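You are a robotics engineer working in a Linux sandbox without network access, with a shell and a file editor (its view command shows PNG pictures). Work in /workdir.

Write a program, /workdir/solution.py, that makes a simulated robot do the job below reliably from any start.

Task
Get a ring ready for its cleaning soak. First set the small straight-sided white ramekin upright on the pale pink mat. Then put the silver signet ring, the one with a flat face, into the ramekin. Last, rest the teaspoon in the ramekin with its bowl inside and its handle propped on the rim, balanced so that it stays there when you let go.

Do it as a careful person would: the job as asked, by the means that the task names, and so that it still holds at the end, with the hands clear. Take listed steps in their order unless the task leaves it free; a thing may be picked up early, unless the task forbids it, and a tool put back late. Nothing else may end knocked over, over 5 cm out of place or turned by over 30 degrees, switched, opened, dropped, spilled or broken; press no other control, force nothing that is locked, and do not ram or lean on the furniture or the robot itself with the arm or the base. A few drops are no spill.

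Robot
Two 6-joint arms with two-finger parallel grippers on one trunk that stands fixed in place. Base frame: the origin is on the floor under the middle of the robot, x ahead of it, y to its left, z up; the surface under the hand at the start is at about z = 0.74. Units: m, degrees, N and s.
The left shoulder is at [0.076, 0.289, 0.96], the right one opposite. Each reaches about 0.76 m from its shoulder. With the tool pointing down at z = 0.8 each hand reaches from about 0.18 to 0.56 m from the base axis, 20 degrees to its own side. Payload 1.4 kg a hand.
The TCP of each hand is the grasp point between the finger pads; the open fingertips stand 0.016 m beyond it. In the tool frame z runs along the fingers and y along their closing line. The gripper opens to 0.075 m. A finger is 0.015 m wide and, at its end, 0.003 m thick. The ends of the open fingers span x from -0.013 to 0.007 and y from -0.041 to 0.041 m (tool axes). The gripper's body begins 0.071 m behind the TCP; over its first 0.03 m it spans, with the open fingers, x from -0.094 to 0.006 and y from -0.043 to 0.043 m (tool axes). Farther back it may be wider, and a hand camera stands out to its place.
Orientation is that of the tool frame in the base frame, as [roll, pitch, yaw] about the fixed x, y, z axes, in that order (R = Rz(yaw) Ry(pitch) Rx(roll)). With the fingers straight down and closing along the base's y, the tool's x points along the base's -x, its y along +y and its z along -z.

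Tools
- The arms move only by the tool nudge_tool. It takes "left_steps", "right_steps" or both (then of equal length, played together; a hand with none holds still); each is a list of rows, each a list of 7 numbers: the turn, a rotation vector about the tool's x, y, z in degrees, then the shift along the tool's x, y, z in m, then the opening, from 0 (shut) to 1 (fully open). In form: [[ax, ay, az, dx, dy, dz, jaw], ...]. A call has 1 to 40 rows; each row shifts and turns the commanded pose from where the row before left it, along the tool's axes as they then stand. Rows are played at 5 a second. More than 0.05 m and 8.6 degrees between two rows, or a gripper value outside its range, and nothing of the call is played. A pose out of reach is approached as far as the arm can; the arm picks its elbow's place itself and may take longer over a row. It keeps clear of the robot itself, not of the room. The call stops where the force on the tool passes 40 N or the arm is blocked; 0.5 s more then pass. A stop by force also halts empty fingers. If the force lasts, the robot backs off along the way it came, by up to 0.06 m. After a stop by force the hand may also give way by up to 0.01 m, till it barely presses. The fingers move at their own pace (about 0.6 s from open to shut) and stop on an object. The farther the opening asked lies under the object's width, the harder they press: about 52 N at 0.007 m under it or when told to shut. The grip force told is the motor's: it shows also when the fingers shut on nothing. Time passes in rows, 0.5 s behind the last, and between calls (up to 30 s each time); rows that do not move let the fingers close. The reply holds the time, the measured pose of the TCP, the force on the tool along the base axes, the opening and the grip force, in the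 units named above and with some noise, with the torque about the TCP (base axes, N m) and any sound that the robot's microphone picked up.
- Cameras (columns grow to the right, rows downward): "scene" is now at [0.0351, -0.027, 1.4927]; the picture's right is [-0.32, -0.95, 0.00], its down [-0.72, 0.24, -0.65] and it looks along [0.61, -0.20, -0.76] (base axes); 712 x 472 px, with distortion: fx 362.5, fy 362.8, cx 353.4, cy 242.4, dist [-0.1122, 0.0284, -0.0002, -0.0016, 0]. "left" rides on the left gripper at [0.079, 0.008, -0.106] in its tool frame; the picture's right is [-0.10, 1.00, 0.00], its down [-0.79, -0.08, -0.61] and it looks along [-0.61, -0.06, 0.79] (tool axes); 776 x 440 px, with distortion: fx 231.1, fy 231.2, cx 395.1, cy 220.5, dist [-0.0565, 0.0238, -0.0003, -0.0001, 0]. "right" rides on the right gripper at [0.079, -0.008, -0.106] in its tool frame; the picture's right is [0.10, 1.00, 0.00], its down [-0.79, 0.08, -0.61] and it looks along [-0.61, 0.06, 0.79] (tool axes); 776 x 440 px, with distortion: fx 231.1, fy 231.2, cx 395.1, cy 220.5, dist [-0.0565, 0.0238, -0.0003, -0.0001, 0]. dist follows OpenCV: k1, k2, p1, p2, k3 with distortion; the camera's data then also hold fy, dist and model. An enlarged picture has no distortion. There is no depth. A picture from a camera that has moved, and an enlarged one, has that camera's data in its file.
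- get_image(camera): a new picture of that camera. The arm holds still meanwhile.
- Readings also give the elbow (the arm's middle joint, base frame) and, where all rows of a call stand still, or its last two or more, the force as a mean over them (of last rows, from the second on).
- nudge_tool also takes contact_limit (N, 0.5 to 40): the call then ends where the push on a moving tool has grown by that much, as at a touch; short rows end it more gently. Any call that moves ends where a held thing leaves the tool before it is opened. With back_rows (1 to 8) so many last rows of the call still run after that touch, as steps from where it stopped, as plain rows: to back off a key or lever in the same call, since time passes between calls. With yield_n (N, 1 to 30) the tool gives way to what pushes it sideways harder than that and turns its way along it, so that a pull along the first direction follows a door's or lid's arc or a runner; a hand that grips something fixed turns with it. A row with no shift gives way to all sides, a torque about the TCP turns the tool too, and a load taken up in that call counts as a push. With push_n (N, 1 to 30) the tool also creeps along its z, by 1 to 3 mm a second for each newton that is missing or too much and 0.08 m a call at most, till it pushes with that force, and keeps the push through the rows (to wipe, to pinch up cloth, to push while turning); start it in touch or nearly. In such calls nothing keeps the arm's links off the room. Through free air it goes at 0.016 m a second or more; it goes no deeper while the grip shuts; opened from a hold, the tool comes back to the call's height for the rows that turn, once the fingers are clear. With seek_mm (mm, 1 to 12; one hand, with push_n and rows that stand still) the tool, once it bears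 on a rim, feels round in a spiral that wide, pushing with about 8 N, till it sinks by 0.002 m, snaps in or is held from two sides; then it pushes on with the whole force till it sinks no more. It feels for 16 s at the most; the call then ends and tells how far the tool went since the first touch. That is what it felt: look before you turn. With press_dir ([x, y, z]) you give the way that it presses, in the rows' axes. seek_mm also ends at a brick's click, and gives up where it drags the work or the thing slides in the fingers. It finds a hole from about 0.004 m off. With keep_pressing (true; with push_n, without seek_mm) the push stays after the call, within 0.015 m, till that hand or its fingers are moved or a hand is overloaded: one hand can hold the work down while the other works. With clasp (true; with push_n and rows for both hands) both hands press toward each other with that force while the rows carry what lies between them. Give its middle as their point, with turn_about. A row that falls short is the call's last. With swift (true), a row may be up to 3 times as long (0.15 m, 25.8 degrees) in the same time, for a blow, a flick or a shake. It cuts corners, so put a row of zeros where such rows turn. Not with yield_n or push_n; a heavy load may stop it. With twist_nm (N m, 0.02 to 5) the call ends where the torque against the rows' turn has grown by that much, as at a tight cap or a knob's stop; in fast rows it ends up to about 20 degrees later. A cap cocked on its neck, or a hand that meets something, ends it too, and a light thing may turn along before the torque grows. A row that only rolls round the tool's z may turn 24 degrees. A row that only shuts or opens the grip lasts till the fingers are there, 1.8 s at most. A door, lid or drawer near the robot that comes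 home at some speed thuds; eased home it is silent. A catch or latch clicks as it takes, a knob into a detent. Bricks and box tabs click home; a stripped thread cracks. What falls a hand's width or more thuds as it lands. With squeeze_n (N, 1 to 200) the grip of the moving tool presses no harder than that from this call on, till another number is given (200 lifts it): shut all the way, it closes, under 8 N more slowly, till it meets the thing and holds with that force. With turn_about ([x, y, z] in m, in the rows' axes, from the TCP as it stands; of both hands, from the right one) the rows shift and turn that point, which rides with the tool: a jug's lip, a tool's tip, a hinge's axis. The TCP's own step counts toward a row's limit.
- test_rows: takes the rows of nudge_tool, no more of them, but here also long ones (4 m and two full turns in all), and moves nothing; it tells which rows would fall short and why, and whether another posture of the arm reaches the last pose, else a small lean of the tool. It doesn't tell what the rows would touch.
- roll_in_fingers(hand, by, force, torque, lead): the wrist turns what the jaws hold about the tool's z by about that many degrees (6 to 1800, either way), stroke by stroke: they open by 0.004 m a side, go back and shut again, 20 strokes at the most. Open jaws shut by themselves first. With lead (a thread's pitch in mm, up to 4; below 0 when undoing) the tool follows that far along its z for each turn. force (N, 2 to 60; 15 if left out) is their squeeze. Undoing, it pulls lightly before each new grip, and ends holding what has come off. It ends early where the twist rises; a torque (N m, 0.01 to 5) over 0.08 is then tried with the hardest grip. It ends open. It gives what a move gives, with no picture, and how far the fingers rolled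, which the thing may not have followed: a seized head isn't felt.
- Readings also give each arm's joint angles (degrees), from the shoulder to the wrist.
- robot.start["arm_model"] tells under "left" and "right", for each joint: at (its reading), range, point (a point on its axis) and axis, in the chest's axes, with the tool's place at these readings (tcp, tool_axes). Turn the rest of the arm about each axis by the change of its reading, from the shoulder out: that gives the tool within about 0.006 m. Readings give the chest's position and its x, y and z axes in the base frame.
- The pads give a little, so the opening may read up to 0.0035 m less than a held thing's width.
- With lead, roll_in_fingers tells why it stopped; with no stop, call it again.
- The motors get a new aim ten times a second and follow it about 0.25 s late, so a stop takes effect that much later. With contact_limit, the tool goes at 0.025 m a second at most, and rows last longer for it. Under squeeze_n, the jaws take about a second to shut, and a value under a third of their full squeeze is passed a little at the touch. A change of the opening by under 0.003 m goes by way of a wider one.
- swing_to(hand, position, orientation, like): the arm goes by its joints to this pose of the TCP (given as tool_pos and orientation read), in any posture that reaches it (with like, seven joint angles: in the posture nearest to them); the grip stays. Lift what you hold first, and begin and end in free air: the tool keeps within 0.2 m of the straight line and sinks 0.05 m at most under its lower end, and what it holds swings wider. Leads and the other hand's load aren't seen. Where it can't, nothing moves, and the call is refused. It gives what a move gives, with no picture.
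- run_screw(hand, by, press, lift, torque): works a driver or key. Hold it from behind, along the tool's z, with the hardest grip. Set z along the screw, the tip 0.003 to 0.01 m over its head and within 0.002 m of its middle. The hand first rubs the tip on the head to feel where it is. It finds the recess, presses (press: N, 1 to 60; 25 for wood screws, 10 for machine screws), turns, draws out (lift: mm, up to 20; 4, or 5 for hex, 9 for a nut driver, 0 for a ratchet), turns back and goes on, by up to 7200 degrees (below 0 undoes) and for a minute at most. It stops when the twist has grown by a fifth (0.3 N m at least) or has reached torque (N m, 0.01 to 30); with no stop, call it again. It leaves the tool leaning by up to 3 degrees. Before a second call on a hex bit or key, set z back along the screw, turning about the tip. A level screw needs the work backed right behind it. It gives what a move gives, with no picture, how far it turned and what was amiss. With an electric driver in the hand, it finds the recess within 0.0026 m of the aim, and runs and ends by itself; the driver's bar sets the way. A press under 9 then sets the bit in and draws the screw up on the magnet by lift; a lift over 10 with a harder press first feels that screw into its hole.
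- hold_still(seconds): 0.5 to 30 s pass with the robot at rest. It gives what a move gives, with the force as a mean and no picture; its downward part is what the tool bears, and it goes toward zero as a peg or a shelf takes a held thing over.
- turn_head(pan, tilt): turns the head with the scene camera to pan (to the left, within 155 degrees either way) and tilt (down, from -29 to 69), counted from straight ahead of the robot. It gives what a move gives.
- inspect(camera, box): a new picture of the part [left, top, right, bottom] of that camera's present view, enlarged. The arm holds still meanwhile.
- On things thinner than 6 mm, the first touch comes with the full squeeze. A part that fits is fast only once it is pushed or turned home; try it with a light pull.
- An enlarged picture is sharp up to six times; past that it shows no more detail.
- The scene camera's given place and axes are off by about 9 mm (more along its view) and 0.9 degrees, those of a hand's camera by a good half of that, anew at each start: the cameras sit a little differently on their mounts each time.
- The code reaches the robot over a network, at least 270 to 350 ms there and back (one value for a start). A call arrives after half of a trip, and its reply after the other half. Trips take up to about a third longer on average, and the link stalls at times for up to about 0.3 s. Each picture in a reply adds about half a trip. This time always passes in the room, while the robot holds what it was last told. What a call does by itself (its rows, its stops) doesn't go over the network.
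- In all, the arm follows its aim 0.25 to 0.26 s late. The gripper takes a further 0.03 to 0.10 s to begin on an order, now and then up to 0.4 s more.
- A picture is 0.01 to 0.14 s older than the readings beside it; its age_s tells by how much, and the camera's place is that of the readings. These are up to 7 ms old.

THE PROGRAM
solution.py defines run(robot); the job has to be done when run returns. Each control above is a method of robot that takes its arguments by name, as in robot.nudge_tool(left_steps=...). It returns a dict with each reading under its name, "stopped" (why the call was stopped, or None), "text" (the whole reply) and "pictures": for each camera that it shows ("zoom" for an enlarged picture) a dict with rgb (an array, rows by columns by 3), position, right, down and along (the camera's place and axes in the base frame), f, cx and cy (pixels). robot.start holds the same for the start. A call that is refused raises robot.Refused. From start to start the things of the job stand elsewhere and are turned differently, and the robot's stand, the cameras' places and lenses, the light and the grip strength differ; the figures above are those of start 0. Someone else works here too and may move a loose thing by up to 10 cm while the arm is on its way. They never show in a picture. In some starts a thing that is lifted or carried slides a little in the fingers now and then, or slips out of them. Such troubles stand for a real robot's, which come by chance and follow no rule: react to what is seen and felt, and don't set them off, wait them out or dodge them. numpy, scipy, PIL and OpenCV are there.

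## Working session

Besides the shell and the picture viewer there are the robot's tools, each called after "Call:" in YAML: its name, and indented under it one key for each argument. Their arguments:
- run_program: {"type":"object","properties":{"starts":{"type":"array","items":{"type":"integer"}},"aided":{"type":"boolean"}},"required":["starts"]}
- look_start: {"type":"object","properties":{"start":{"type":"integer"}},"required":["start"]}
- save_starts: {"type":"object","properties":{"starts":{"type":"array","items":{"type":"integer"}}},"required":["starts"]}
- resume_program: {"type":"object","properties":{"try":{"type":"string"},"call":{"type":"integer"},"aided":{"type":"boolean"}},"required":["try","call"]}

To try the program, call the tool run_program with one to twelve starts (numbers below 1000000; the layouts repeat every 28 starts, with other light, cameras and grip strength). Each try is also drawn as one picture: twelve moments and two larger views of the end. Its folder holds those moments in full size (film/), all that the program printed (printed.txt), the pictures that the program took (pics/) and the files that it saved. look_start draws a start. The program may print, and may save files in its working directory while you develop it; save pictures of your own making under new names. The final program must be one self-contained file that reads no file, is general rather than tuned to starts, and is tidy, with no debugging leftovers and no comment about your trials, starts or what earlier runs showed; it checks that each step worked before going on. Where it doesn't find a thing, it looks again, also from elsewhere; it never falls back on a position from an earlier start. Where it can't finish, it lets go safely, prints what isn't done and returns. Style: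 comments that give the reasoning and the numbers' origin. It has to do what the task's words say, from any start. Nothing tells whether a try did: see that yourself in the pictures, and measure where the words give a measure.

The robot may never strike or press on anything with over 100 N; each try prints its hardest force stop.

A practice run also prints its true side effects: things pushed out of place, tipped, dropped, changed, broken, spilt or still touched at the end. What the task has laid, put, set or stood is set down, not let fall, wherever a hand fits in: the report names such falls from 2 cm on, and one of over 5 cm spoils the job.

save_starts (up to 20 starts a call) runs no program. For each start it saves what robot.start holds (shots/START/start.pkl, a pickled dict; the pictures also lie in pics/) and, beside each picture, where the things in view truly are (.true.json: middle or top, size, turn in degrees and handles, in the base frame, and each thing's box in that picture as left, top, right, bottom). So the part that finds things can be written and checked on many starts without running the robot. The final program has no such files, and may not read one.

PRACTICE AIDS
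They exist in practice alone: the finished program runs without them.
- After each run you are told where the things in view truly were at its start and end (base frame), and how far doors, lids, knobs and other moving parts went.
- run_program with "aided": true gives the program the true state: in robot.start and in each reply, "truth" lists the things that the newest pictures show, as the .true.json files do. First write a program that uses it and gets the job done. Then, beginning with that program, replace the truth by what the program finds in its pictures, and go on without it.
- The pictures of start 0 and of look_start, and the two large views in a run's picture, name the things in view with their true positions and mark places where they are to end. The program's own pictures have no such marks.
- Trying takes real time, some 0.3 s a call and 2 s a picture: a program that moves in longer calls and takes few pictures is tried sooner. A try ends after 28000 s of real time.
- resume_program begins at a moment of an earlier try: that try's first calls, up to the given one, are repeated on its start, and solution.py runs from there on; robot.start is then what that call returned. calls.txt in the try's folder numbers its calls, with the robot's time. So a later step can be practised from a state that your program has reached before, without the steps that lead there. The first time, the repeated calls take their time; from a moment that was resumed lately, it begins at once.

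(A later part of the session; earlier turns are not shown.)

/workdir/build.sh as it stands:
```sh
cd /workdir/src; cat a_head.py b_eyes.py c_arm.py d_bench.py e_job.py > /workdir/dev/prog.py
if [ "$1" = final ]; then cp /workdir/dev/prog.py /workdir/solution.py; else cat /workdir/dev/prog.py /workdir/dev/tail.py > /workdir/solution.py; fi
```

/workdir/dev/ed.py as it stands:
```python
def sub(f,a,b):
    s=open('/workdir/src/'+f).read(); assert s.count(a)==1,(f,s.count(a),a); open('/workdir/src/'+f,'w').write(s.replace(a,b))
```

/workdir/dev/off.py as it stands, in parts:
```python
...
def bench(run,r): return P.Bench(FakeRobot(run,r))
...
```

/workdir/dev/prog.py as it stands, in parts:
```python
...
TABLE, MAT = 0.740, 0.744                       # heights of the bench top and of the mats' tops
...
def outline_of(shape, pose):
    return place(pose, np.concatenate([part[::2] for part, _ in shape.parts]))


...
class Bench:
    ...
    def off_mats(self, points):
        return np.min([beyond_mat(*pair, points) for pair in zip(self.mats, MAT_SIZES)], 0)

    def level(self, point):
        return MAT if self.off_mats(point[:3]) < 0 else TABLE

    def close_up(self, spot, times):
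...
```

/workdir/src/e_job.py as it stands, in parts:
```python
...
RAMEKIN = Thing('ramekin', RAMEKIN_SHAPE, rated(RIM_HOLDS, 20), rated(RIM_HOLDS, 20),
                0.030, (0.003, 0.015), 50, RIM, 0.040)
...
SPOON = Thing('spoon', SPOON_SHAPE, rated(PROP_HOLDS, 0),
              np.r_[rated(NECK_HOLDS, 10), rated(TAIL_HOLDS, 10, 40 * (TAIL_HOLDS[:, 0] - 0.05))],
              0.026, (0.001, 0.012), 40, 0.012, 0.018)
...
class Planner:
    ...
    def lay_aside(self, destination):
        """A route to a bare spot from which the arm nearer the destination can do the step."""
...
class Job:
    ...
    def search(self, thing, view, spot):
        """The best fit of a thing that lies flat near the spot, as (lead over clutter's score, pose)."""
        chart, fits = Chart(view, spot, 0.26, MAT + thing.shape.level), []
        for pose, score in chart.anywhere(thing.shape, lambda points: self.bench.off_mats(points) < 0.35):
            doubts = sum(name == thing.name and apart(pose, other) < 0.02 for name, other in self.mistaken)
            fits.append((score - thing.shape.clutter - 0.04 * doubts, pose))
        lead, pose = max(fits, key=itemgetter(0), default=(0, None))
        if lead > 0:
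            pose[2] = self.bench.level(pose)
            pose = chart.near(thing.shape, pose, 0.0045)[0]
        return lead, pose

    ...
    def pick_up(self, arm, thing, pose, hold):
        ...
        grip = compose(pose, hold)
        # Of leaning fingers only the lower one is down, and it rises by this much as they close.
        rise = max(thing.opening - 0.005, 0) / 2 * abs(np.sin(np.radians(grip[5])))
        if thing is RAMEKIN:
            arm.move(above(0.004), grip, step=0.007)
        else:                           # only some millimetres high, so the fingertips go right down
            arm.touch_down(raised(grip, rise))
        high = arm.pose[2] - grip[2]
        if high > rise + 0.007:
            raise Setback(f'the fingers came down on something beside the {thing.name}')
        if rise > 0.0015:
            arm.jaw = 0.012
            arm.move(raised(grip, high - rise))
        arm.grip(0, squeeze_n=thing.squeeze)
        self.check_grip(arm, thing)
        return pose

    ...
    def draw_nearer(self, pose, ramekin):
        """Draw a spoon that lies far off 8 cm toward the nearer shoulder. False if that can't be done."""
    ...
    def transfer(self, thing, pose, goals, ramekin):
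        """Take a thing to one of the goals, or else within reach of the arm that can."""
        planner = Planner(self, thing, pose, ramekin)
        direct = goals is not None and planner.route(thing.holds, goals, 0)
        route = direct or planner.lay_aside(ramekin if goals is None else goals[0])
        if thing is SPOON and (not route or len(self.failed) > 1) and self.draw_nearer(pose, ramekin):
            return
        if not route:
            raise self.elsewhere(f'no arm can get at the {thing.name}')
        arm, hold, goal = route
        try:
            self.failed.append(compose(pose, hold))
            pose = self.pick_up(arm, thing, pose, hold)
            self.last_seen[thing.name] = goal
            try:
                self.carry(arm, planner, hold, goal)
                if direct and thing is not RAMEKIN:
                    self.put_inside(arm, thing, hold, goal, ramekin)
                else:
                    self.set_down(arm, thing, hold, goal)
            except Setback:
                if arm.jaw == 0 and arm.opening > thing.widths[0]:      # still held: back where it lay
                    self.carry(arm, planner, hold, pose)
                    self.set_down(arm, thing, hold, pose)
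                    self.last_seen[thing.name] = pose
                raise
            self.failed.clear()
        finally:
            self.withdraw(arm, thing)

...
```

View /workdir/runs/023_start1/film.png

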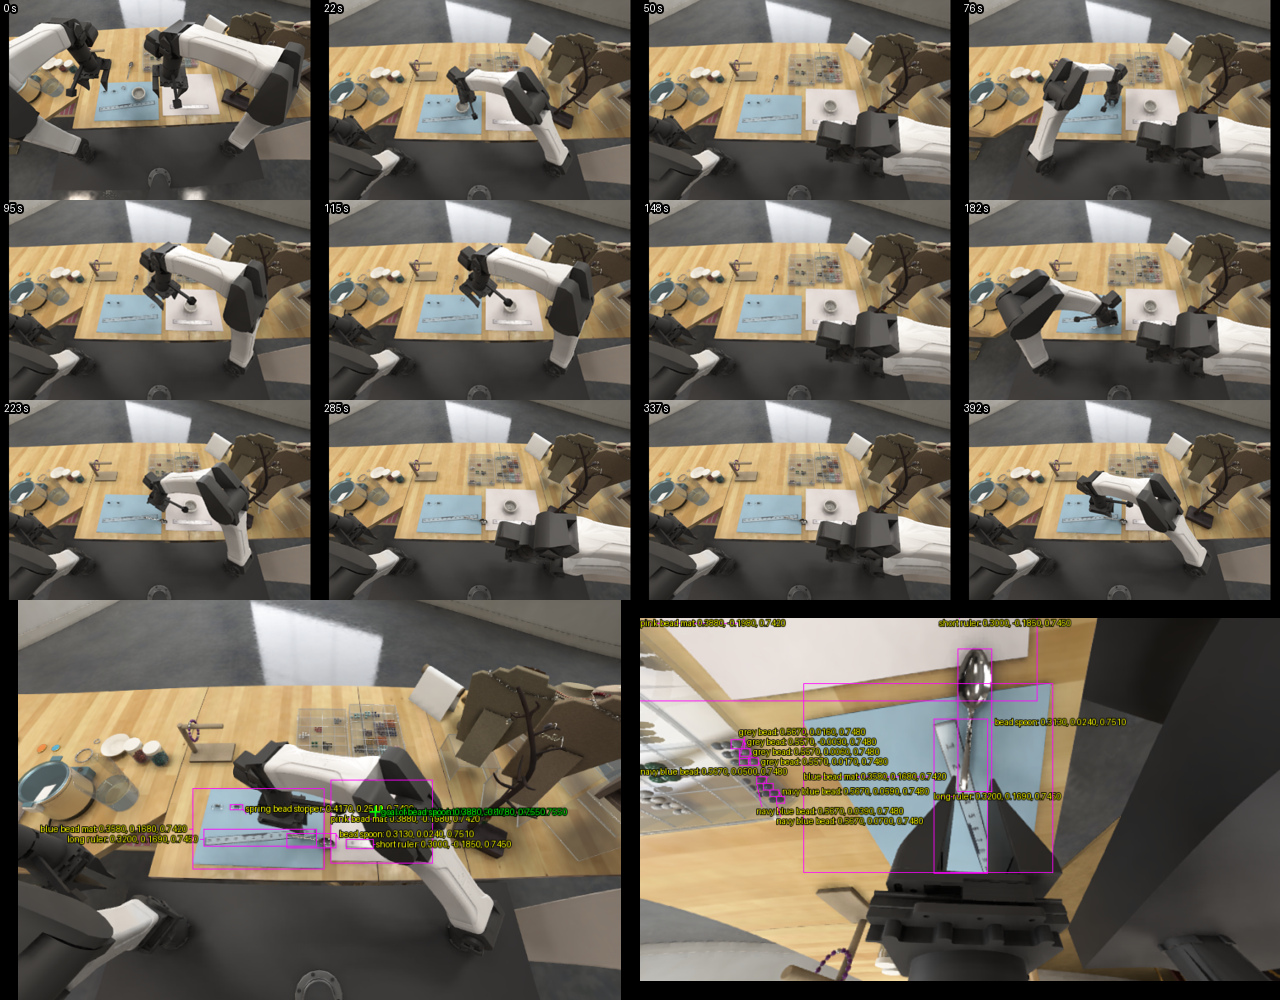

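```bash
cd /workdir/dev; python3 - <<'EOF'
from ed import sub
sub('d_bench.py', """    def level(self, point):
        return MAT if self.off_mats(point[:3]) < 0 else TABLE
""", """    def level(self, points):
        \"\"\"The mean height of what lies under the points: a thing may lie across a mat's edge.\"\"\"
        return np.where(self.off_mats(points) < 0, MAT, TABLE).mean()
""")
sub('e_job.py', "pose[2] = self.bench.level(pose)", "pose[2] = self.bench.level(outline_of(thing.shape, pose))")
sub('e_job.py', """        if high > rise + 0.007:
""", """        if high > rise + 0.009:         # more than a mat's edge and a ruler account for
""")
sub('e_job.py', """        direct = goals is not None and planner.route(thing.holds, goals, 0)
        route = direct or planner.lay_aside(ramekin if goals is None else goals[0])
        if thing is SPOON and (not route or len(self.failed) > 1) and self.draw_nearer(pose, ramekin):
            return
""", """        route = direct = goals is not None and planner.route(thing.holds, goals, 0)
        if not direct or len(self.failed) > 1:          # it has twice failed where the thing lies
            route = planner.lay_aside(ramekin if goals is None else goals[0]) or direct
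            if thing is SPOON and (not route or len(self.failed) > 1) and self.draw_nearer(pose, ramekin):
                return
""")
sub('e_job.py', "if direct and thing is not RAMEKIN:", "if route is direct and thing is not RAMEKIN:")
EOF
grep -n "level(" *.py | grep -v prog.py; cd ..; bash build.sh
```

```text
e2.py:85:            pose[2] = self.bench.level(pose)
prog_old.py:622:    def level(self, point):
prog_old.py:847:                pose[2] = self.bench.level(pose)
```

Call:
run_program:
  starts: [1,14,16,18,19,22,25,27]
  aided: true

```text
start 1: the program ran to its end; ended at 224 s after 130 calls; force stops 0; side effects: none; picture: runs/024_start1/film.png
truly, at the start (base frame, m): bead dish middle [0.384, 0.099, 0.761], turned -41.0 degrees; pink bead mat middle [0.388, -0.198, 0.742], turned 89.0 degrees; silver signet ring middle [0.441, 0.195, 0.748], turned -146.0 degrees; bead spoon middle [0.568, 0.166, 0.747], turned -10.0 degrees; long ruler middle [0.32, 0.168, 0.745], turned 95.0 degrees; blue bead mat middle [0.358, 0.168, 0.742], turned 89.0 degrees; spring bead stopper middle [0.417, 0.25, 0.749], turned 90.0 degrees; spring bead stopper middle [0.417, 0.31, 0.749], turned 90.0 degrees; short ruler middle [0.3, -0.185, 0.745], turned 88.0 degrees; silver loop earring middle [0.403, -0.356, 1.122], turned 90.0 degrees; purple bracelet middle [0.63, 0.395, 0.852], turned 90.0 degrees; bracelet arm middle [0.63, 0.37, 0.81], turned 90.0 degrees; silver disc earring middle [0.369, -0.409, 1.134], turned 90.0 degrees; measuring jug middle [0.46, 0.64, 0.812], turned 30.0 degrees; beaded tassel earring middle [0.342, -0.461, 0.832], turned 90.0 degrees; teal jar cap middle [0.6, 0.55, 0.809], turned 90.0 degrees
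truly, at the end (base frame, m): bead dish middle [0.391, -0.177, 0.761], turned -45.0 degrees; pink bead mat middle [0.388, -0.198, 0.742], turned 89.0 degrees; silver signet ring middle [0.386, -0.178, 0.756], turned 178.0 degrees; bead spoon middle [0.431, -0.167, 0.779], turned -159.0 degrees; short ruler middle [0.3, -0.185, 0.745], turned 88.0 degrees; spring bead stopper middle [0.417, 0.31, 0.749], turned 90.0 degrees; long ruler middle [0.32, 0.168, 0.745], turned 95.0 degrees; silver loop earring middle [0.403, -0.356, 1.122], turned 90.0 degrees; spring bead stopper middle [0.417, 0.25, 0.749], turned 90.0 degrees; blue bead mat middle [0.358, 0.168, 0.742], turned 89.0 degrees; silver disc earring middle [0.369, -0.409, 1.134], turned 90.0 degrees; wire script pendant middle [0.366, -0.431, 1.108], turned 90.0 degrees; branch earring stand middle [0.332, -0.436, 0.966], turned 90.0 degrees; beaded tassel earring middle [0.342, -0.461, 0.832], turned 90.0 degrees; measuring jug middle [0.46, 0.64, 0.812], turned 30.0 degrees
truly, parts that move: rear top drawer slides from 0 (shut) to 305 (open) mm: 0 at the start, 0 to 0 on the way, 0 at the end
Done: the ramekin is on the pink mat, with the ring in it and the spoon propped on its rim.

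start 14: the program ran to its end; ended at 143 s after 75 calls; force stops 0; side effects: none; picture: runs/024_start14/film.png
truly, at the start (base frame, m): bead dish middle [0.45, 0.126, 0.761], turned 178.0 degrees; pink bead mat middle [0.388, -0.198, 0.742], turned 88.0 degrees; silver signet ring middle [0.376, 0.095, 0.748], turned -51.0 degrees; bead spoon middle [0.575, 0.176, 0.747], turned 123.0 degrees; long ruler middle [0.32, 0.168, 0.745], turned 95.0 degrees; blue bead mat middle [0.358, 0.168, 0.742], turned 89.0 degrees; short ruler middle [0.3, -0.186, 0.745], turned 88.0 degrees; spring bead stopper middle [0.417, 0.25, 0.749], turned 90.0 degrees; spring bead stopper middle [0.417, 0.31, 0.749], turned 90.0 degrees; silver loop earring middle [0.403, -0.357, 1.122], turned 90.0 degrees; silver disc earring middle [0.369, -0.409, 1.134], turned 90.0 degrees; wire script pendant middle [0.366, -0.431, 1.108], turned 90.0 degrees; purple bracelet middle [0.63, 0.395, 0.852], turned 90.0 degrees; beaded tassel earring middle [0.341, -0.461, 0.832], turned 90.0 degrees; branch earring stand middle [0.332, -0.437, 0.966], turned 90.0 degrees; rear top drawer middle [0.376, -0.299, 0.609], slid to 0.0 (shut 0.0, open 0.305)
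truly, at the end (base frame, m): bead dish middle [0.385, -0.174, 0.761], turned 138.0 degrees; pink bead mat middle [0.388, -0.198, 0.742], turned 88.0 degrees; silver signet ring middle [0.378, -0.174, 0.756], turned -80.0 degrees; bead spoon middle [0.402, -0.208, 0.778], turned 119.0 degrees; short ruler middle [0.3, -0.186, 0.745], turned 88.0 degrees; spring bead stopper middle [0.417, 0.31, 0.749], turned 90.0 degrees; long ruler middle [0.32, 0.168, 0.745], turned 95.0 degrees; spring bead stopper middle [0.417, 0.25, 0.749], turned 90.0 degrees; blue bead mat middle [0.358, 0.168, 0.742], turned 89.0 degrees; silver loop earring middle [0.403, -0.357, 1.122], turned 90.0 degrees; silver disc earring middle [0.369, -0.409, 1.134], turned 90.0 degrees; branch earring stand middle [0.332, -0.437, 0.966], turned 90.0 degrees; wire script pendant middle [0.366, -0.431, 1.108], turned 90.0 degrees; beaded tassel earring middle [0.341, -0.461, 0.832], turned 90.0 degrees; measuring jug middle [0.46, 0.64, 0.812], turned 30.0 degrees
truly, parts that move: rear top drawer slides from 0 (shut) to 305 (open) mm: 0 at the start, 0 to 0 on the way, 0 at the end
Done: the ramekin is on the pink mat, with the ring in it and the spoon propped on its rim.

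start 16: the program ran to its end; ended at 210 s after 115 calls; force stops 1, the hardest at 40 N; side effects: none; picture: runs/024_start16/film.png
truly, at the start (base frame, m): bead dish middle [0.333, 0.038, 0.761], turned -164.0 degrees; pink bead mat middle [0.338, -0.248, 0.742], turned 88.0 degrees; silver signet ring middle [0.377, 0.143, 0.748], turned 53.0 degrees; bead spoon middle [0.631, 0.128, 0.747], turned -155.0 degrees; long ruler middle [0.27, 0.118, 0.745], turned 95.0 degrees; blue bead mat middle [0.308, 0.118, 0.742], turned 89.0 degrees; spring bead stopper middle [0.367, 0.2, 0.749], turned 90.0 degrees; spring bead stopper middle [0.367, 0.26, 0.749], turned 90.0 degrees; short ruler middle [0.25, -0.236, 0.745], turned 88.0 degrees; purple bracelet middle [0.58, 0.345, 0.852], turned 90.0 degrees; far bead box lid middle [0.629, -0.06, 0.778], turned to -0.0 degrees (shut 0.0, open 115.0); far bead box middle [0.629, -0.059, 0.758], turned 90.0 degrees; bracelet arm middle [0.58, 0.32, 0.81], turned 90.0 degrees; silver disc earring middle [0.319, -0.459, 1.134], turned 90.0 degrees; wire script pendant middle [0.316, -0.481, 1.108], turned 90.0 degrees; near bead box lid middle [0.657, -0.248, 0.778], turned to -0.0 degrees (shut 0.0, open 115.0)
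truly, at the end (base frame, m): bead dish middle [0.36, -0.227, 0.761], turned -177.0 degrees; pink bead mat middle [0.338, -0.248, 0.742], turned 88.0 degrees; silver signet ring middle [0.356, -0.229, 0.756], turned 8.0 degrees; bead spoon middle [0.398, -0.218, 0.779], turned -166.0 degrees; short ruler middle [0.25, -0.235, 0.745], turned 88.0 degrees; spring bead stopper middle [0.367, 0.26, 0.749], turned 90.0 degrees; measuring jug middle [0.41, 0.59, 0.812], turned 30.0 degrees; spring bead stopper middle [0.367, 0.2, 0.749], turned 90.0 degrees; long ruler middle [0.27, 0.118, 0.745], turned 95.0 degrees; silver loop earring middle [0.353, -0.407, 1.122], turned 90.0 degrees; blue bead mat middle [0.308, 0.118, 0.742], turned 89.0 degrees; silver disc earring middle [0.319, -0.459, 1.134], turned 90.0 degrees; wire script pendant middle [0.316, -0.481, 1.108], turned 90.0 degrees; branch earring stand middle [0.282, -0.487, 0.966], turned 90.0 degrees; beaded tassel earring middle [0.291, -0.511, 0.832], turned 90.0 degrees
truly, parts that move: far bead box lid turns from 0 (shut) to 115 (open) degrees: -0 at the start, -0 to -0 on the way, -0 at the end; near bead box lid turns from 0 (shut) to 115 (open) degrees: -0 at the start, -0 to -0 on the way, -0 at the end; silver link turns from 0 (shut) to 75 (open) degrees: -0.1 at the start, -0.1 to -0.1 on the way, -0.1 at the end; silver link turns from 0 (shut) to 75 (open) degrees: 0 at the start, 0 to 0 on the way, 0 at the end; silver link turns from 0 (shut) to 75 (open) degrees: -0 at the start, -0 to -0 on the way, -0 at the end; silver link turns from 0 (shut) to 75 (open) degrees: -0.1 at the start, -0.1 to -0.1 on the way, -0.1 at the end
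Looking again, as the left arm stopped (stopped in row 4 (left hand): the force on the tool passed its limit at 40 N (the readings are from after the stop); the commanded pose is now the measured one).
Done: the ramekin is on the pink mat, with the ring in it and the spoon propped on its rim.

start 18: the program ran to its end; ended at 210 s after 120 calls; force stops 0; side effects: none; picture: runs/024_start18/film.png
truly, at the start (base frame, m): bead dish middle [0.382, 0.02, 0.761], turned 90.0 degrees; pink bead mat middle [0.388, -0.198, 0.742], turned 89.0 degrees; silver signet ring middle [0.421, 0.092, 0.748], turned 112.0 degrees; bead spoon middle [0.628, 0.143, 0.747], turned -2.0 degrees; short ruler middle [0.3, -0.185, 0.745], turned 88.0 degrees; long ruler middle [0.32, 0.168, 0.745], turned 95.0 degrees; blue bead mat middle [0.358, 0.168, 0.742], turned 89.0 degrees; spring bead stopper middle [0.417, 0.25, 0.749], turned 90.0 degrees; spring bead stopper middle [0.417, 0.31, 0.749], turned 90.0 degrees; beaded tassel earring middle [0.342, -0.461, 0.832], turned 90.0 degrees; branch earring stand middle [0.332, -0.436, 0.966], turned 90.0 degrees; rear top drawer middle [0.377, -0.299, 0.609], slid to 0.0 (shut 0.0, open 0.305); silver link middle [0.574, -0.434, 1.075], turned to 0.0 degrees (shut 0.0, open 75.0); silver link middle [0.602, -0.406, 1.078], turned to -0.1 degrees (shut 0.0, open 75.0); silver link middle [0.546, -0.484, 1.073], turned to -0.0 degrees (shut 0.0, open 75.0); purple bracelet middle [0.63, 0.395, 0.852], turned 90.0 degrees
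truly, at the end (base frame, m): bead dish middle [0.387, -0.179, 0.761], turned 92.0 degrees; pink bead mat middle [0.388, -0.198, 0.742], turned 89.0 degrees; silver signet ring middle [0.384, -0.18, 0.756], turned 98.0 degrees; bead spoon middle [0.422, -0.163, 0.779], turned -152.0 degrees; short ruler middle [0.3, -0.185, 0.745], turned 88.0 degrees; long ruler middle [0.32, 0.168, 0.745], turned 95.0 degrees; spring bead stopper middle [0.417, 0.31, 0.749], turned 90.0 degrees; spring bead stopper middle [0.417, 0.25, 0.749], turned 90.0 degrees; blue bead mat middle [0.358, 0.168, 0.742], turned 89.0 degrees; silver loop earring middle [0.403, -0.356, 1.122], turned 90.0 degrees; silver disc earring middle [0.369, -0.409, 1.134], turned 90.0 degrees; branch earring stand middle [0.332, -0.436, 0.966], turned 90.0 degrees; wire script pendant middle [0.366, -0.431, 1.108], turned 90.0 degrees; beaded tassel earring middle [0.342, -0.461, 0.832], turned 90.0 degrees; measuring jug middle [0.46, 0.64, 0.812], turned 30.0 degrees
truly, parts that move: rear top drawer slides from 0 (shut) to 305 (open) mm: 0 at the start, 0 to 0 on the way, 0 at the end; silver link turns from 0 (shut) to 75 (open) degrees: 0 at the start, 0 to 0 on the way, 0 at the end; silver link turns from 0 (shut) to 75 (open) degrees: -0.1 at the start, -0.1 to -0.1 on the way, -0.1 at the end; silver link turns from 0 (shut) to 75 (open) degrees: -0 at the start, -0 to -0 on the way, -0 at the end
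Looking again, as the right arm stopped (stopped in row 15 (right hand): the held thing left the tool; the commanded pose is now the measured one).
Done: the ramekin is on the pink mat, with the ring in it and the spoon propped on its rim.

start 19: the program ran to its end; ended at 322 s after 176 calls; force stops 0; side effects: none; picture: runs/024_start19/film.png
truly, at the start (base frame, m): bead dish middle [0.355, -0.014, 0.761], turned -103.0 degrees; pink bead mat middle [0.338, -0.248, 0.742], turned 89.0 degrees; silver signet ring middle [0.407, 0.143, 0.748], turned 84.0 degrees; bead spoon middle [0.589, 0.145, 0.747], turned -130.0 degrees; long ruler middle [0.27, 0.118, 0.745], turned 95.0 degrees; blue bead mat middle [0.308, 0.118, 0.742], turned 89.0 degrees; spring bead stopper middle [0.367, 0.2, 0.749], turned 90.0 degrees; short ruler middle [0.25, -0.235, 0.745], turned 88.0 degrees; spring bead stopper middle [0.367, 0.26, 0.749], turned 90.0 degrees; purple bracelet middle [0.58, 0.345, 0.852], turned 90.0 degrees; far bead box lid middle [0.629, -0.06, 0.778], turned to -0.0 degrees (shut 0.0, open 115.0); bracelet arm middle [0.58, 0.32, 0.81], turned 90.0 degrees; far bead box middle [0.629, -0.059, 0.758], turned 90.0 degrees; beaded tassel earring middle [0.292, -0.511, 0.832], turned 90.0 degrees; near bead box lid middle [0.657, -0.248, 0.778], turned to -0.0 degrees (shut 0.0, open 115.0); branch earring stand middle [0.282, -0.487, 0.966], turned 90.0 degrees
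truly, at the end (base frame, m): bead dish middle [0.336, -0.228, 0.761], turned -85.0 degrees; pink bead mat middle [0.338, -0.248, 0.742], turned 89.0 degrees; silver signet ring middle [0.34, -0.228, 0.756], turned 78.0 degrees; bead spoon middle [0.372, -0.22, 0.779], turned -166.0 degrees; short ruler middle [0.25, -0.235, 0.745], turned 88.0 degrees; spring bead stopper middle [0.367, 0.26, 0.749], turned 90.0 degrees; measuring jug middle [0.41, 0.59, 0.812], turned 30.0 degrees; silver loop earring middle [0.353, -0.407, 1.122], turned 90.0 degrees; spring bead stopper middle [0.367, 0.2, 0.749], turned 90.0 degrees; long ruler middle [0.27, 0.118, 0.745], turned 95.0 degrees; silver disc earring middle [0.319, -0.459, 1.134], turned 90.0 degrees; blue bead mat middle [0.308, 0.118, 0.742], turned 89.0 degrees; wire script pendant middle [0.316, -0.481, 1.108], turned 90.0 degrees; beaded tassel earring middle [0.292, -0.511, 0.832], turned 90.0 degrees; branch earring stand middle [0.282, -0.487, 0.966], turned 90.0 degrees
truly, parts that move: far bead box lid turns from 0 (shut) to 115 (open) degrees: -0 at the start, -0 to -0 on the way, -0 at the end; near bead box lid turns from 0 (shut) to 115 (open) degrees: -0 at the start, -0 to -0 on the way, -0 at the end
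Looking again, as the ring is not where it was.
Looking again, as the left arm stopped (stopped in row 8 (left hand): the held thing left the tool; the commanded pose is now the measured one).
Looking again, as the left arm stopped (stopped in row 11 (left hand): the held thing left the tool; the commanded pose is now the measured one).
Looking again, as the right arm stopped (stopped in row 8 (right hand): the held thing left the tool; the commanded pose is now the measured one).
Done: the ramekin is on the pink mat, with the ring in it and the spoon propped on its rim.

start 22: the program ran to its end; ended at 217 s after 122 calls; force stops 0; side effects: none; picture: runs/024_start22/film.png
truly, at the start (base frame, m): bead dish middle [0.401, 0.014, 0.761], turned 88.0 degrees; pink bead mat middle [0.338, -0.248, 0.742], turned 89.0 degrees; silver signet ring middle [0.317, 0.164, 0.748], turned -9.0 degrees; bead spoon middle [0.544, 0.152, 0.747], turned 101.0 degrees; blue bead mat middle [0.308, 0.118, 0.742], turned 89.0 degrees; long ruler middle [0.27, 0.118, 0.745], turned 95.0 degrees; spring bead stopper middle [0.367, 0.2, 0.749], turned 90.0 degrees; spring bead stopper middle [0.367, 0.26, 0.749], turned 90.0 degrees; short ruler middle [0.25, -0.235, 0.745], turned 88.0 degrees; far bead box lid middle [0.629, -0.06, 0.778], turned to -0.0 degrees (shut 0.0, open 115.0); purple bracelet middle [0.58, 0.345, 0.852], turned 90.0 degrees; far bead box middle [0.629, -0.059, 0.758], turned 90.0 degrees; silver disc earring middle [0.319, -0.459, 1.134], turned 90.0 degrees; bracelet arm middle [0.58, 0.32, 0.81], turned 90.0 degrees; wire script pendant middle [0.316, -0.481, 1.108], turned 90.0 degrees; near bead box lid middle [0.657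, -0.248, 0.778], turned to -0.0 degrees (shut 0.0, open 115.0)
truly, at the end (base frame, m): bead dish middle [0.36, -0.229, 0.761], turned 91.0 degrees; pink bead mat middle [0.338, -0.248, 0.742], turned 88.0 degrees; silver signet ring middle [0.356, -0.23, 0.756], turned -55.0 degrees; bead spoon middle [0.396, -0.221, 0.778], turned -166.0 degrees; short ruler middle [0.25, -0.236, 0.745], turned 88.0 degrees; spring bead stopper middle [0.367, 0.26, 0.749], turned 90.0 degrees; measuring jug middle [0.41, 0.59, 0.812], turned 30.0 degrees; spring bead stopper middle [0.367, 0.2, 0.749], turned 90.0 degrees; long ruler middle [0.27, 0.118, 0.745], turned 95.0 degrees; silver loop earring middle [0.353, -0.407, 1.122], turned 90.0 degrees; blue bead mat middle [0.308, 0.118, 0.742], turned 89.0 degrees; branch earring stand middle [0.282, -0.487, 0.966], turned 90.0 degrees; beaded tassel earring middle [0.292, -0.511, 0.832], turned 90.0 degrees
truly, parts that move: far bead box lid turns from 0 (shut) to 115 (open) degrees: -0 at the start, -0 to -0 on the way, -0 at the end; near bead box lid turns from 0 (shut) to 115 (open) degrees: -0 at the start, -0 to -0 on the way, -0 at the end; silver link turns from 0 (shut) to 75 (open) degrees: -0.1 at the start, -0.1 to -0.1 on the way, -0.1 at the end; silver link turns from 0 (shut) to 75 (open) degrees: -0.1 at the start, -0.1 to -0.1 on the way, -0.1 at the end; silver link turns from 0 (shut) to 75 (open) degrees: 0 at the start, 0 to 0 on the way, 0 at the end; silver link turns from 0 (shut) to 75 (open) degrees: -0 at the start, -0 to -0 on the way, -0 at the end
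Looking again, as the spoon is not where it was.
Done: the ramekin is on the pink mat, with the ring in it and the spoon propped on its rim.

start 25: the program ran to its end; ended at 350 s after 196 calls; force stops 0; side effects: none; picture: runs/024_start25/film.png
truly, at the start (base frame, m): bead dish middle [0.386, 0.056, 0.761], turned 135.0 degrees; pink bead mat middle [0.388, -0.198, 0.742], turned 88.0 degrees; silver signet ring middle [0.37, 0.194, 0.748], turned 159.0 degrees; bead spoon middle [0.578, 0.209, 0.747], turned -101.0 degrees; long ruler middle [0.32, 0.168, 0.745], turned 95.0 degrees; blue bead mat middle [0.358, 0.168, 0.742], turned 89.0 degrees; short ruler middle [0.3, -0.186, 0.745], turned 88.0 degrees; spring bead stopper middle [0.417, 0.25, 0.749], turned 90.0 degrees; spring bead stopper middle [0.417, 0.31, 0.749], turned 90.0 degrees; silver loop earring middle [0.403, -0.357, 1.122], turned 90.0 degrees; silver disc earring middle [0.369, -0.409, 1.134], turned 90.0 degrees; wire script pendant middle [0.366, -0.431, 1.108], turned 90.0 degrees; purple bracelet middle [0.63, 0.395, 0.852], turned 90.0 degrees; beaded tassel earring middle [0.341, -0.461, 0.832], turned 90.0 degrees
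truly, at the end (base frame, m): bead dish middle [0.39, -0.177, 0.761], turned 149.0 degrees; pink bead mat middle [0.388, -0.198, 0.742], turned 89.0 degrees; silver signet ring middle [0.389, -0.179, 0.756], turned 122.0 degrees; bead spoon middle [0.428, -0.168, 0.779], turned -165.0 degrees; short ruler middle [0.3, -0.185, 0.745], turned 88.0 degrees; spring bead stopper middle [0.417, 0.31, 0.749], turned 90.0 degrees; long ruler middle [0.32, 0.168, 0.745], turned 95.0 degrees; spring bead stopper middle [0.417, 0.25, 0.749], turned 90.0 degrees; blue bead mat middle [0.358, 0.168, 0.742], turned 89.0 degrees; silver loop earring middle [0.419, -0.364, 1.122], turned 85.0 degrees; branch earring stand middle [0.342, -0.438, 0.966], turned 85.0 degrees; silver disc earring middle [0.381, -0.414, 1.134], turned 85.0 degrees; measuring jug middle [0.46, 0.64, 0.812], turned 30.0 degrees; wire script pendant middle [0.376, -0.436, 1.108], turned 85.0 degrees; beaded tassel earring middle [0.349, -0.463, 0.832], turned 85.0 degrees
truly, parts that move: rear top drawer slides from 0 (shut) to 305 (open) mm: 0 at the start, 0 to 0 on the way, 0 at the end; silver link turns from 0 (shut) to 75 (open) degrees: 0 at the start, 0 to 0 on the way, 0 at the end
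Looking again, as the right arm stopped (stopped in row 18 (right hand): the held thing left the tool; the commanded pose is now the measured one).
Looking again, as the right arm stopped (stopped in row 9 (right hand): the held thing left the tool; the commanded pose is now the measured one).
Looking again, as the ring is not where it was.
Looking again, as the right arm stopped (stopped in row 10 (right hand): the held thing left the tool; the commanded pose is now the measured one).
Done: the ramekin is on the pink mat, with the ring in it and the spoon propped on its rim.

start 27: the program ran to its end; ended at 183 s after 103 calls; force stops 0; side effects: none; picture: runs/024_start27/film.png
truly, at the start (base frame, m): bead dish middle [0.32, 0.032, 0.763], turned -71.0 degrees; pink bead mat middle [0.388, -0.198, 0.742], turned 89.0 degrees; silver signet ring middle [0.411, 0.117, 0.748], turned 1.0 degrees; bead spoon middle [0.56, 0.151, 0.747], turned 156.0 degrees; long ruler middle [0.32, 0.168, 0.745], turned 95.0 degrees; blue bead mat middle [0.358, 0.168, 0.742], turned 89.0 degrees; short ruler middle [0.3, -0.185, 0.745], turned 88.0 degrees; spring bead stopper middle [0.417, 0.25, 0.749], turned 90.0 degrees; spring bead stopper middle [0.417, 0.31, 0.749], turned 90.0 degrees; silver disc earring middle [0.369, -0.409, 1.134], turned 90.0 degrees; beaded tassel earring middle [0.342, -0.461, 0.832], turned 90.0 degrees; branch earring stand middle [0.332, -0.436, 0.966], turned 90.0 degrees; rear top drawer middle [0.377, -0.299, 0.609], slid to 0.0 (shut 0.0, open 0.305); far bead box lid middle [0.679, -0.01, 0.778], turned to -0.0 degrees (shut 0.0, open 115.0); purple bracelet middle [0.63, 0.395, 0.852], turned 90.0 degrees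; silver link middle [0.602, -0.406, 1.078], turned to -0.1 degrees (shut 0.0, open 75.0)
truly, at the end (base frame, m): bead dish middle [0.391, -0.179, 0.761], turned -82.0 degrees; pink bead mat middle [0.388, -0.198, 0.742], turned 88.0 degrees; silver signet ring middle [0.39, -0.18, 0.756], turned -14.0 degrees; bead spoon middle [0.427, -0.17, 0.779], turned -165.0 degrees; short ruler middle [0.3, -0.186, 0.745], turned 88.0 degrees; long ruler middle [0.32, 0.168, 0.745], turned 95.0 degrees; spring bead stopper middle [0.417, 0.31, 0.749], turned 90.0 degrees; spring bead stopper middle [0.417, 0.25, 0.749], turned 90.0 degrees; blue bead mat middle [0.358, 0.168, 0.742], turned 89.0 degrees; silver loop earring middle [0.403, -0.356, 1.122], turned 90.0 degrees; silver disc earring middle [0.369, -0.409, 1.134], turned 90.0 degrees; wire script pendant middle [0.366, -0.431, 1.108], turned 90.0 degrees; branch earring stand middle [0.332, -0.436, 0.966], turned 90.0 degrees; beaded tassel earring middle [0.342, -0.461, 0.832], turned 90.0 degrees; measuring jug middle [0.46, 0.64, 0.812], turned 30.0 degrees
truly, parts that move: rear top drawer slides from 0 (shut) to 305 (open) mm: 0 at the start, 0 to 0 on the way, 0 at the end; far bead box lid turns from 0 (shut) to 115 (open) degrees: -0 at the start, -0 to -0 on the way, -0 at the end; silver link turns from 0 (shut) to 75 (open) degrees: -0.1 at the start, -0.1 to -0.1 on the way, -0.1 at the end; silver link turns from 0 (shut) to 75 (open) degrees: -0.1 at the start, -0.1 to -0.1 on the way, -0.1 at the end; silver link turns from 0 (shut) to 75 (open) degrees: 0 at the start, 0 to 0 on the way, 0 at the end
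Done: the ramekin is on the pink mat, with the ring in it and the spoon propped on its rim.
```

```bash
cd /workdir; n=$(grep -n "SETBACK" runs/024_start16/out.txt | head -1 | cut -d: -f1); sed -n "$((n-28)),$((n+8))p" runs/024_start16/out.txt | grep -v "  pic " | cut -c1-175; echo ------; grep -n "TRANSFER\|SETBACK\|TRUE\|ROUTE\|DRAG" runs/024_start25/out.txt | cut -c1-150
```

```text
   88 c49 BENCH 270 (303.5 132.6 744.0 | 90 0 0) (337.4 -231.8 744.0 | 89 0 0)
   88 c50   anywhere ramekin 0.65 (358.5 -211.8 744.0 | 0 0 0) 0.24 (332.3 -194.0 744.0 | 0 0 0)
   88 c50   fit ramekin 0.69 (358.5 -211.8 744.0 | 0 0 0)
   88 c51   fit ramekin 0.67 (358.7 -211.8 744.0 | 0 0 0)
   88 c51   fit spoon2 0.10 (368.9 -206.6 756.0 | 19 19 0)
   88 c51   fit spoon2 0.16 (368.9 -203.0 788.0 | 108 -22 0)
   88 c51   fit ring 0.63 (352.0 -211.3 752.0 | 0 0 0)
   88 c52   anywhere spoon2 0.39 (266.4 90.4 744.0 | 87 0 0) 0.37 (253.7 199.8 744.0 | 286 0 0)
   88 c53   anywhere spoon2 0.39 (269.2 77.9 744.0 | 88 0 0) 0.36 (254.1 209.7 744.0 | 285 0 0)
   88 c54   anywhere spoon2 0.39 (266.6 90.6 744.0 | 87 0 0) 0.37 (269.2 77.9 744.0 | 88 0 0)
   88 c55   anywhere spoon2 0.61 (579.8 124.5 744.0 | 26 0 0) 0.25 (660.1 -258.4 744.0 | 74 0 0)
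   88 c55   fit spoon2 0.62 (582.8 125.5 740.0 | 26 0 0)
   88 c55 TRANSFER spoon (582.8 125.5 740.0 | 26 0 0)
   88 c55   ROUTE spoon None
   88 c55   ROUTE spoon ('left', 'hold', '(50.0 0.0 3.0 | 0 20 -12)', 'goal', '(313.5 -111.8 744.0 | 0 0 0)')
  103 c56   move left (456.0 190.8 921.0 | 26 10 -6) err (-1.2 -2.4 1.0 | 0 0 0) F [-2.2, 0.3, -0.3] w 0.0747
  106 c57   move left (631.5 146.3 805.9 | 26 21 -13) err (3.9 -1.3 3.9 | -0 1 -1) F [-3.0, 1.2, 0.2] w 0.0747
  106 c58   locate left 0 shift [-10.1  23.2  -9.3] skew [2.1 3.4 0.6]
  106 c58   fit spoon2 0.49 (596.3 119.0 740.0 | 24 0 0)
  108 c59   grip 0.026 -> 0.0266 (627.4 147.8 797.8 | 26 20 -12)
  110 c60   TEXT left hand out of reach, approached as far as the arm can: row 2 (row 2: the arm is stretched; short by 0.007 m and 1.0 degrees)
  110 c60   SETBACK in move the left arm stopped (out of reach)
  112 c61       TRUE spoon (0.631, 0.125, 0.747) -154.0 13
  112 c61   TEXT stopped in row 4 (left hand): the force on the tool passed its limit at 40 N (the readings are from after the stop); the commanded pose is now the measured on
  112 c61   SETBACK in move the left arm stopped (stopped in row 4 (left hand): the force on the tool passed its limit at 40 N (the readings are from after the stop); the comm
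  114 c62   move left (448.9 194.1 924.3 | 25 8 -5) err (1.0 -0.6 4.3 | 0 0 -0) F [3.3, -0.9, 0.8] w 0.0266
  118 c63   move left (122.9 407.1 946.2 | 60 1 -1) err (0.5 -1.0 -8.8 | 0 1 -1) F [3.0, 1.4, 3.0] w 0.0203
  120 c65 BENCH 271 (303.3 132.6 744.0 | 90 0 0) (337.1 -231.7 744.0 | 89 0 0)
------
1:    0 c0       TRUE ramekin (0.386, 0.056, 0.761) 135.0 0
2:    0 c0       TRUE ring (0.37, 0.194, 0.748) 159.0 0
3:    0 c0       TRUE spoon (0.578, 0.209, 0.747) -101.0 0
13:    9 c5 TRANSFER ramekin (397.8 56.3 744.0 | 0 0 0)
14:    9 c5   ROUTE ramekin ('right', 'hold', '(8.5 -31.9 14.0 | 15 20 0)', 'goal', '(402.7 -175.6 744.0 | 15 0 0)')
25:   26 c13       TRUE ramekin (0.385, 0.055, 0.761) 137.0 0
28:   31 c14       TRUE ramekin (0.391, -0.174, 0.797) 149.0 4
32:   34 c16       TRUE ramekin (0.388, -0.177, 0.766) 149.0 4
34:   35 c17       TRUE ramekin (0.387, -0.178, 0.764) 149.0 4
35:   36 c18       TRUE ramekin (0.388, -0.178, 0.764) 149.0 4
36:   37 c19       TRUE ramekin (0.389, -0.178, 0.763) 149.0 3
39:   40 c22       TRUE ramekin (0.39, -0.177, 0.761) 149.0 0
58:   48 c29 TRANSFER ring (380.6 194.7 744.0 | 0 0 0)
59:   48 c29   ROUTE ring ('right', 'hold', '(2.1 3.6 2.5 | 60 25 0)', 'goal', '(401.9 -175.9 752.0 | 315 0 0)')
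72:   70 c40       TRUE ring (0.372, 0.19, 0.748) 146.0 1
75:   74 c41       TRUE ring (0.376, -0.042, 0.748) 106.0 0
77:   74 c41   SETBACK in move the right arm stopped (stopped in row 18 (right hand): the held thing left the tool; the commanded pose is now the meas
94:   85 c49 TRANSFER ring (385.3 -41.0 743.2 | 0 0 0)
95:   85 c49   ROUTE ring ('right', 'hold', '(2.9 -1.7 2.1 | -30 20 0)', 'goal', '(402.4 -175.9 752.0 | 45 0 0)')
108:  110 c61       TRUE ring (0.377, -0.05, 0.748) 116.0 3
111:  112 c62       TRUE ring (0.378, -0.08, 0.748) 128.0 0
113:  112 c62   SETBACK in move the right arm stopped (stopped in row 9 (right hand): the held thing left the tool; the commanded pose is now the meas
130:  123 c70 TRANSFER ring (388.0 -79.7 744.0 | 0 0 0)
131:  123 c70   ROUTE ring ('right', 'hold', '(0.6 0.6 0.5 | 45 5 0)', 'goal', '(402.1 -176.2 752.0 | 330 0 0)')
132:  123 c70   ROUTE ring ('right', 'hold', '(0.8 0.0 0.5 | -0 5 0)', 'goal', '(442.1 -276.2 744.0 | 0 0 0)')
134:  134 c72       TRUE ring (0.38, -0.081, 0.748) 128.0 0
136:  134 c73       TRUE ring (0.433, -0.092, 0.748) 108.0 0
140:  134 c73   SETBACK in confirm the ring is not where it was
157:  142 c80 TRANSFER ring (441.4 -90.1 744.0 | 0 0 0)
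158:  142 c80   ROUTE ring ('left', 'hold', '(3.6 -2.1 2.5 | -30 25 0)', 'goal', '(402.1 -176.5 752.0 | 330 0 0)')
159:  142 c80   ROUTE ring ('right', 'hold', '(0.8 0.0 0.5 | -0 5 0)', 'goal', '(422.1 -276.5 744.0 | 0 0 0)')
172:  168 c92       TRUE ring (0.434, -0.093, 0.748) 108.0 2
175:  173 c93       TRUE ring (0.406, -0.279, 0.764) 108.0 2
179:  175 c95       TRUE ring (0.404, -0.282, 0.754) 108.0 2
181:  176 c96       TRUE ring (0.403, -0.282, 0.754) 108.0 2
182:  177 c97       TRUE ring (0.404, -0.282, 0.752) 108.0 2
184:  178 c98       TRUE ring (0.403, -0.282, 0.748) 108.0 2
186:  180 c100       TRUE ring (0.404, -0.282, 0.748) 108.0 0
205:  188 c107 TRANSFER ring (414.1 -280.6 744.0 | 0 0 0)
206:  188 c107   ROUTE ring ('right', 'hold', '(3.3 0.0 2.1 | -0 20 0)', 'goal', '(402.6 -176.2 752.0 | 15 0 0)')
219:  210 c117       TRUE ring (0.403, -0.284, 0.749) 107.0 1
222:  213 c118       TRUE ring (0.387, -0.182, 0.8) 121.0 1
227:  216 c120       TRUE ring (0.389, -0.179, 0.773) 121.0 1
230:  217 c121       TRUE ring (0.388, -0.179, 0.757) 122.0 1
231:  218 c122       TRUE ring (0.388, -0.179, 0.756) 122.0 0
255:  226 c131 TRANSFER spoon (579.8 163.2 740.0 | 79 0 0)
256:  226 c131   ROUTE spoon None
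257:  226 c131   ROUTE spoon ('left', 'hold', '(50.0 0.0 1.6 | 0 10 -6)', 'goal', '(397.6 -76.0 744.0 | 0 0 0)')
270:  253 c143       TRUE spoon (0.578, 0.209, 0.747) -101.0 2
273:  258 c144       TRUE spoon (0.43, -0.071, 0.76) 179.0 2
277:  260 c146       TRUE spoon (0.43, -0.078, 0.755) 179.0 3
280:  262 c147       TRUE spoon (0.429, -0.077, 0.751) 179.0 3
282:  264 c149       TRUE ring (0.389, -0.179, 0.756) 121.0 0
283:  264 c149       TRUE spoon (0.429, -0.077, 0.751) 179.0 0
302:  273 c156 TRANSFER spoon (392.8 -74.4 744.0 | -0 0 0)
303:  273 c156   ROUTE spoon ('right', 'hold', '(64.0 0.0 -0.0 | 0 0 0)', 'goal', '(397.8 -177.0 756.0 | 15 19 0)')
316:  297 c166       TRUE ring (0.389, -0.179, 0.756) 122.0 0
317:  297 c166       TRUE spoon (0.429, -0.076, 0.751) 179.0 2
320:  300 c167       TRUE spoon (0.452, -0.093, 0.751) -178.0 0
322:  300 c167   SETBACK in move the right arm stopped (stopped in row 10 (right hand): the held thing left the tool; the commanded pose is now the me
339:  308 c175 TRANSFER spoon (416.7 -93.5 744.0 | 3 0 0)
340:  308 c175   ROUTE spoon ('right', 'hold', '(64.0 0.0 -0.0 | 0 0 0)', 'goal', '(397.8 -177.3 756.0 | 15 19 0)')
355:  335 c187       TRUE spoon (0.424, -0.167, 0.822) -165.0 20
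357:  335 c188       TRUE spoon (0.424, -0.168, 0.822) -165.0 20
362:  339 c189       TRUE spoon (0.428, -0.168, 0.779) -165.0 17
```

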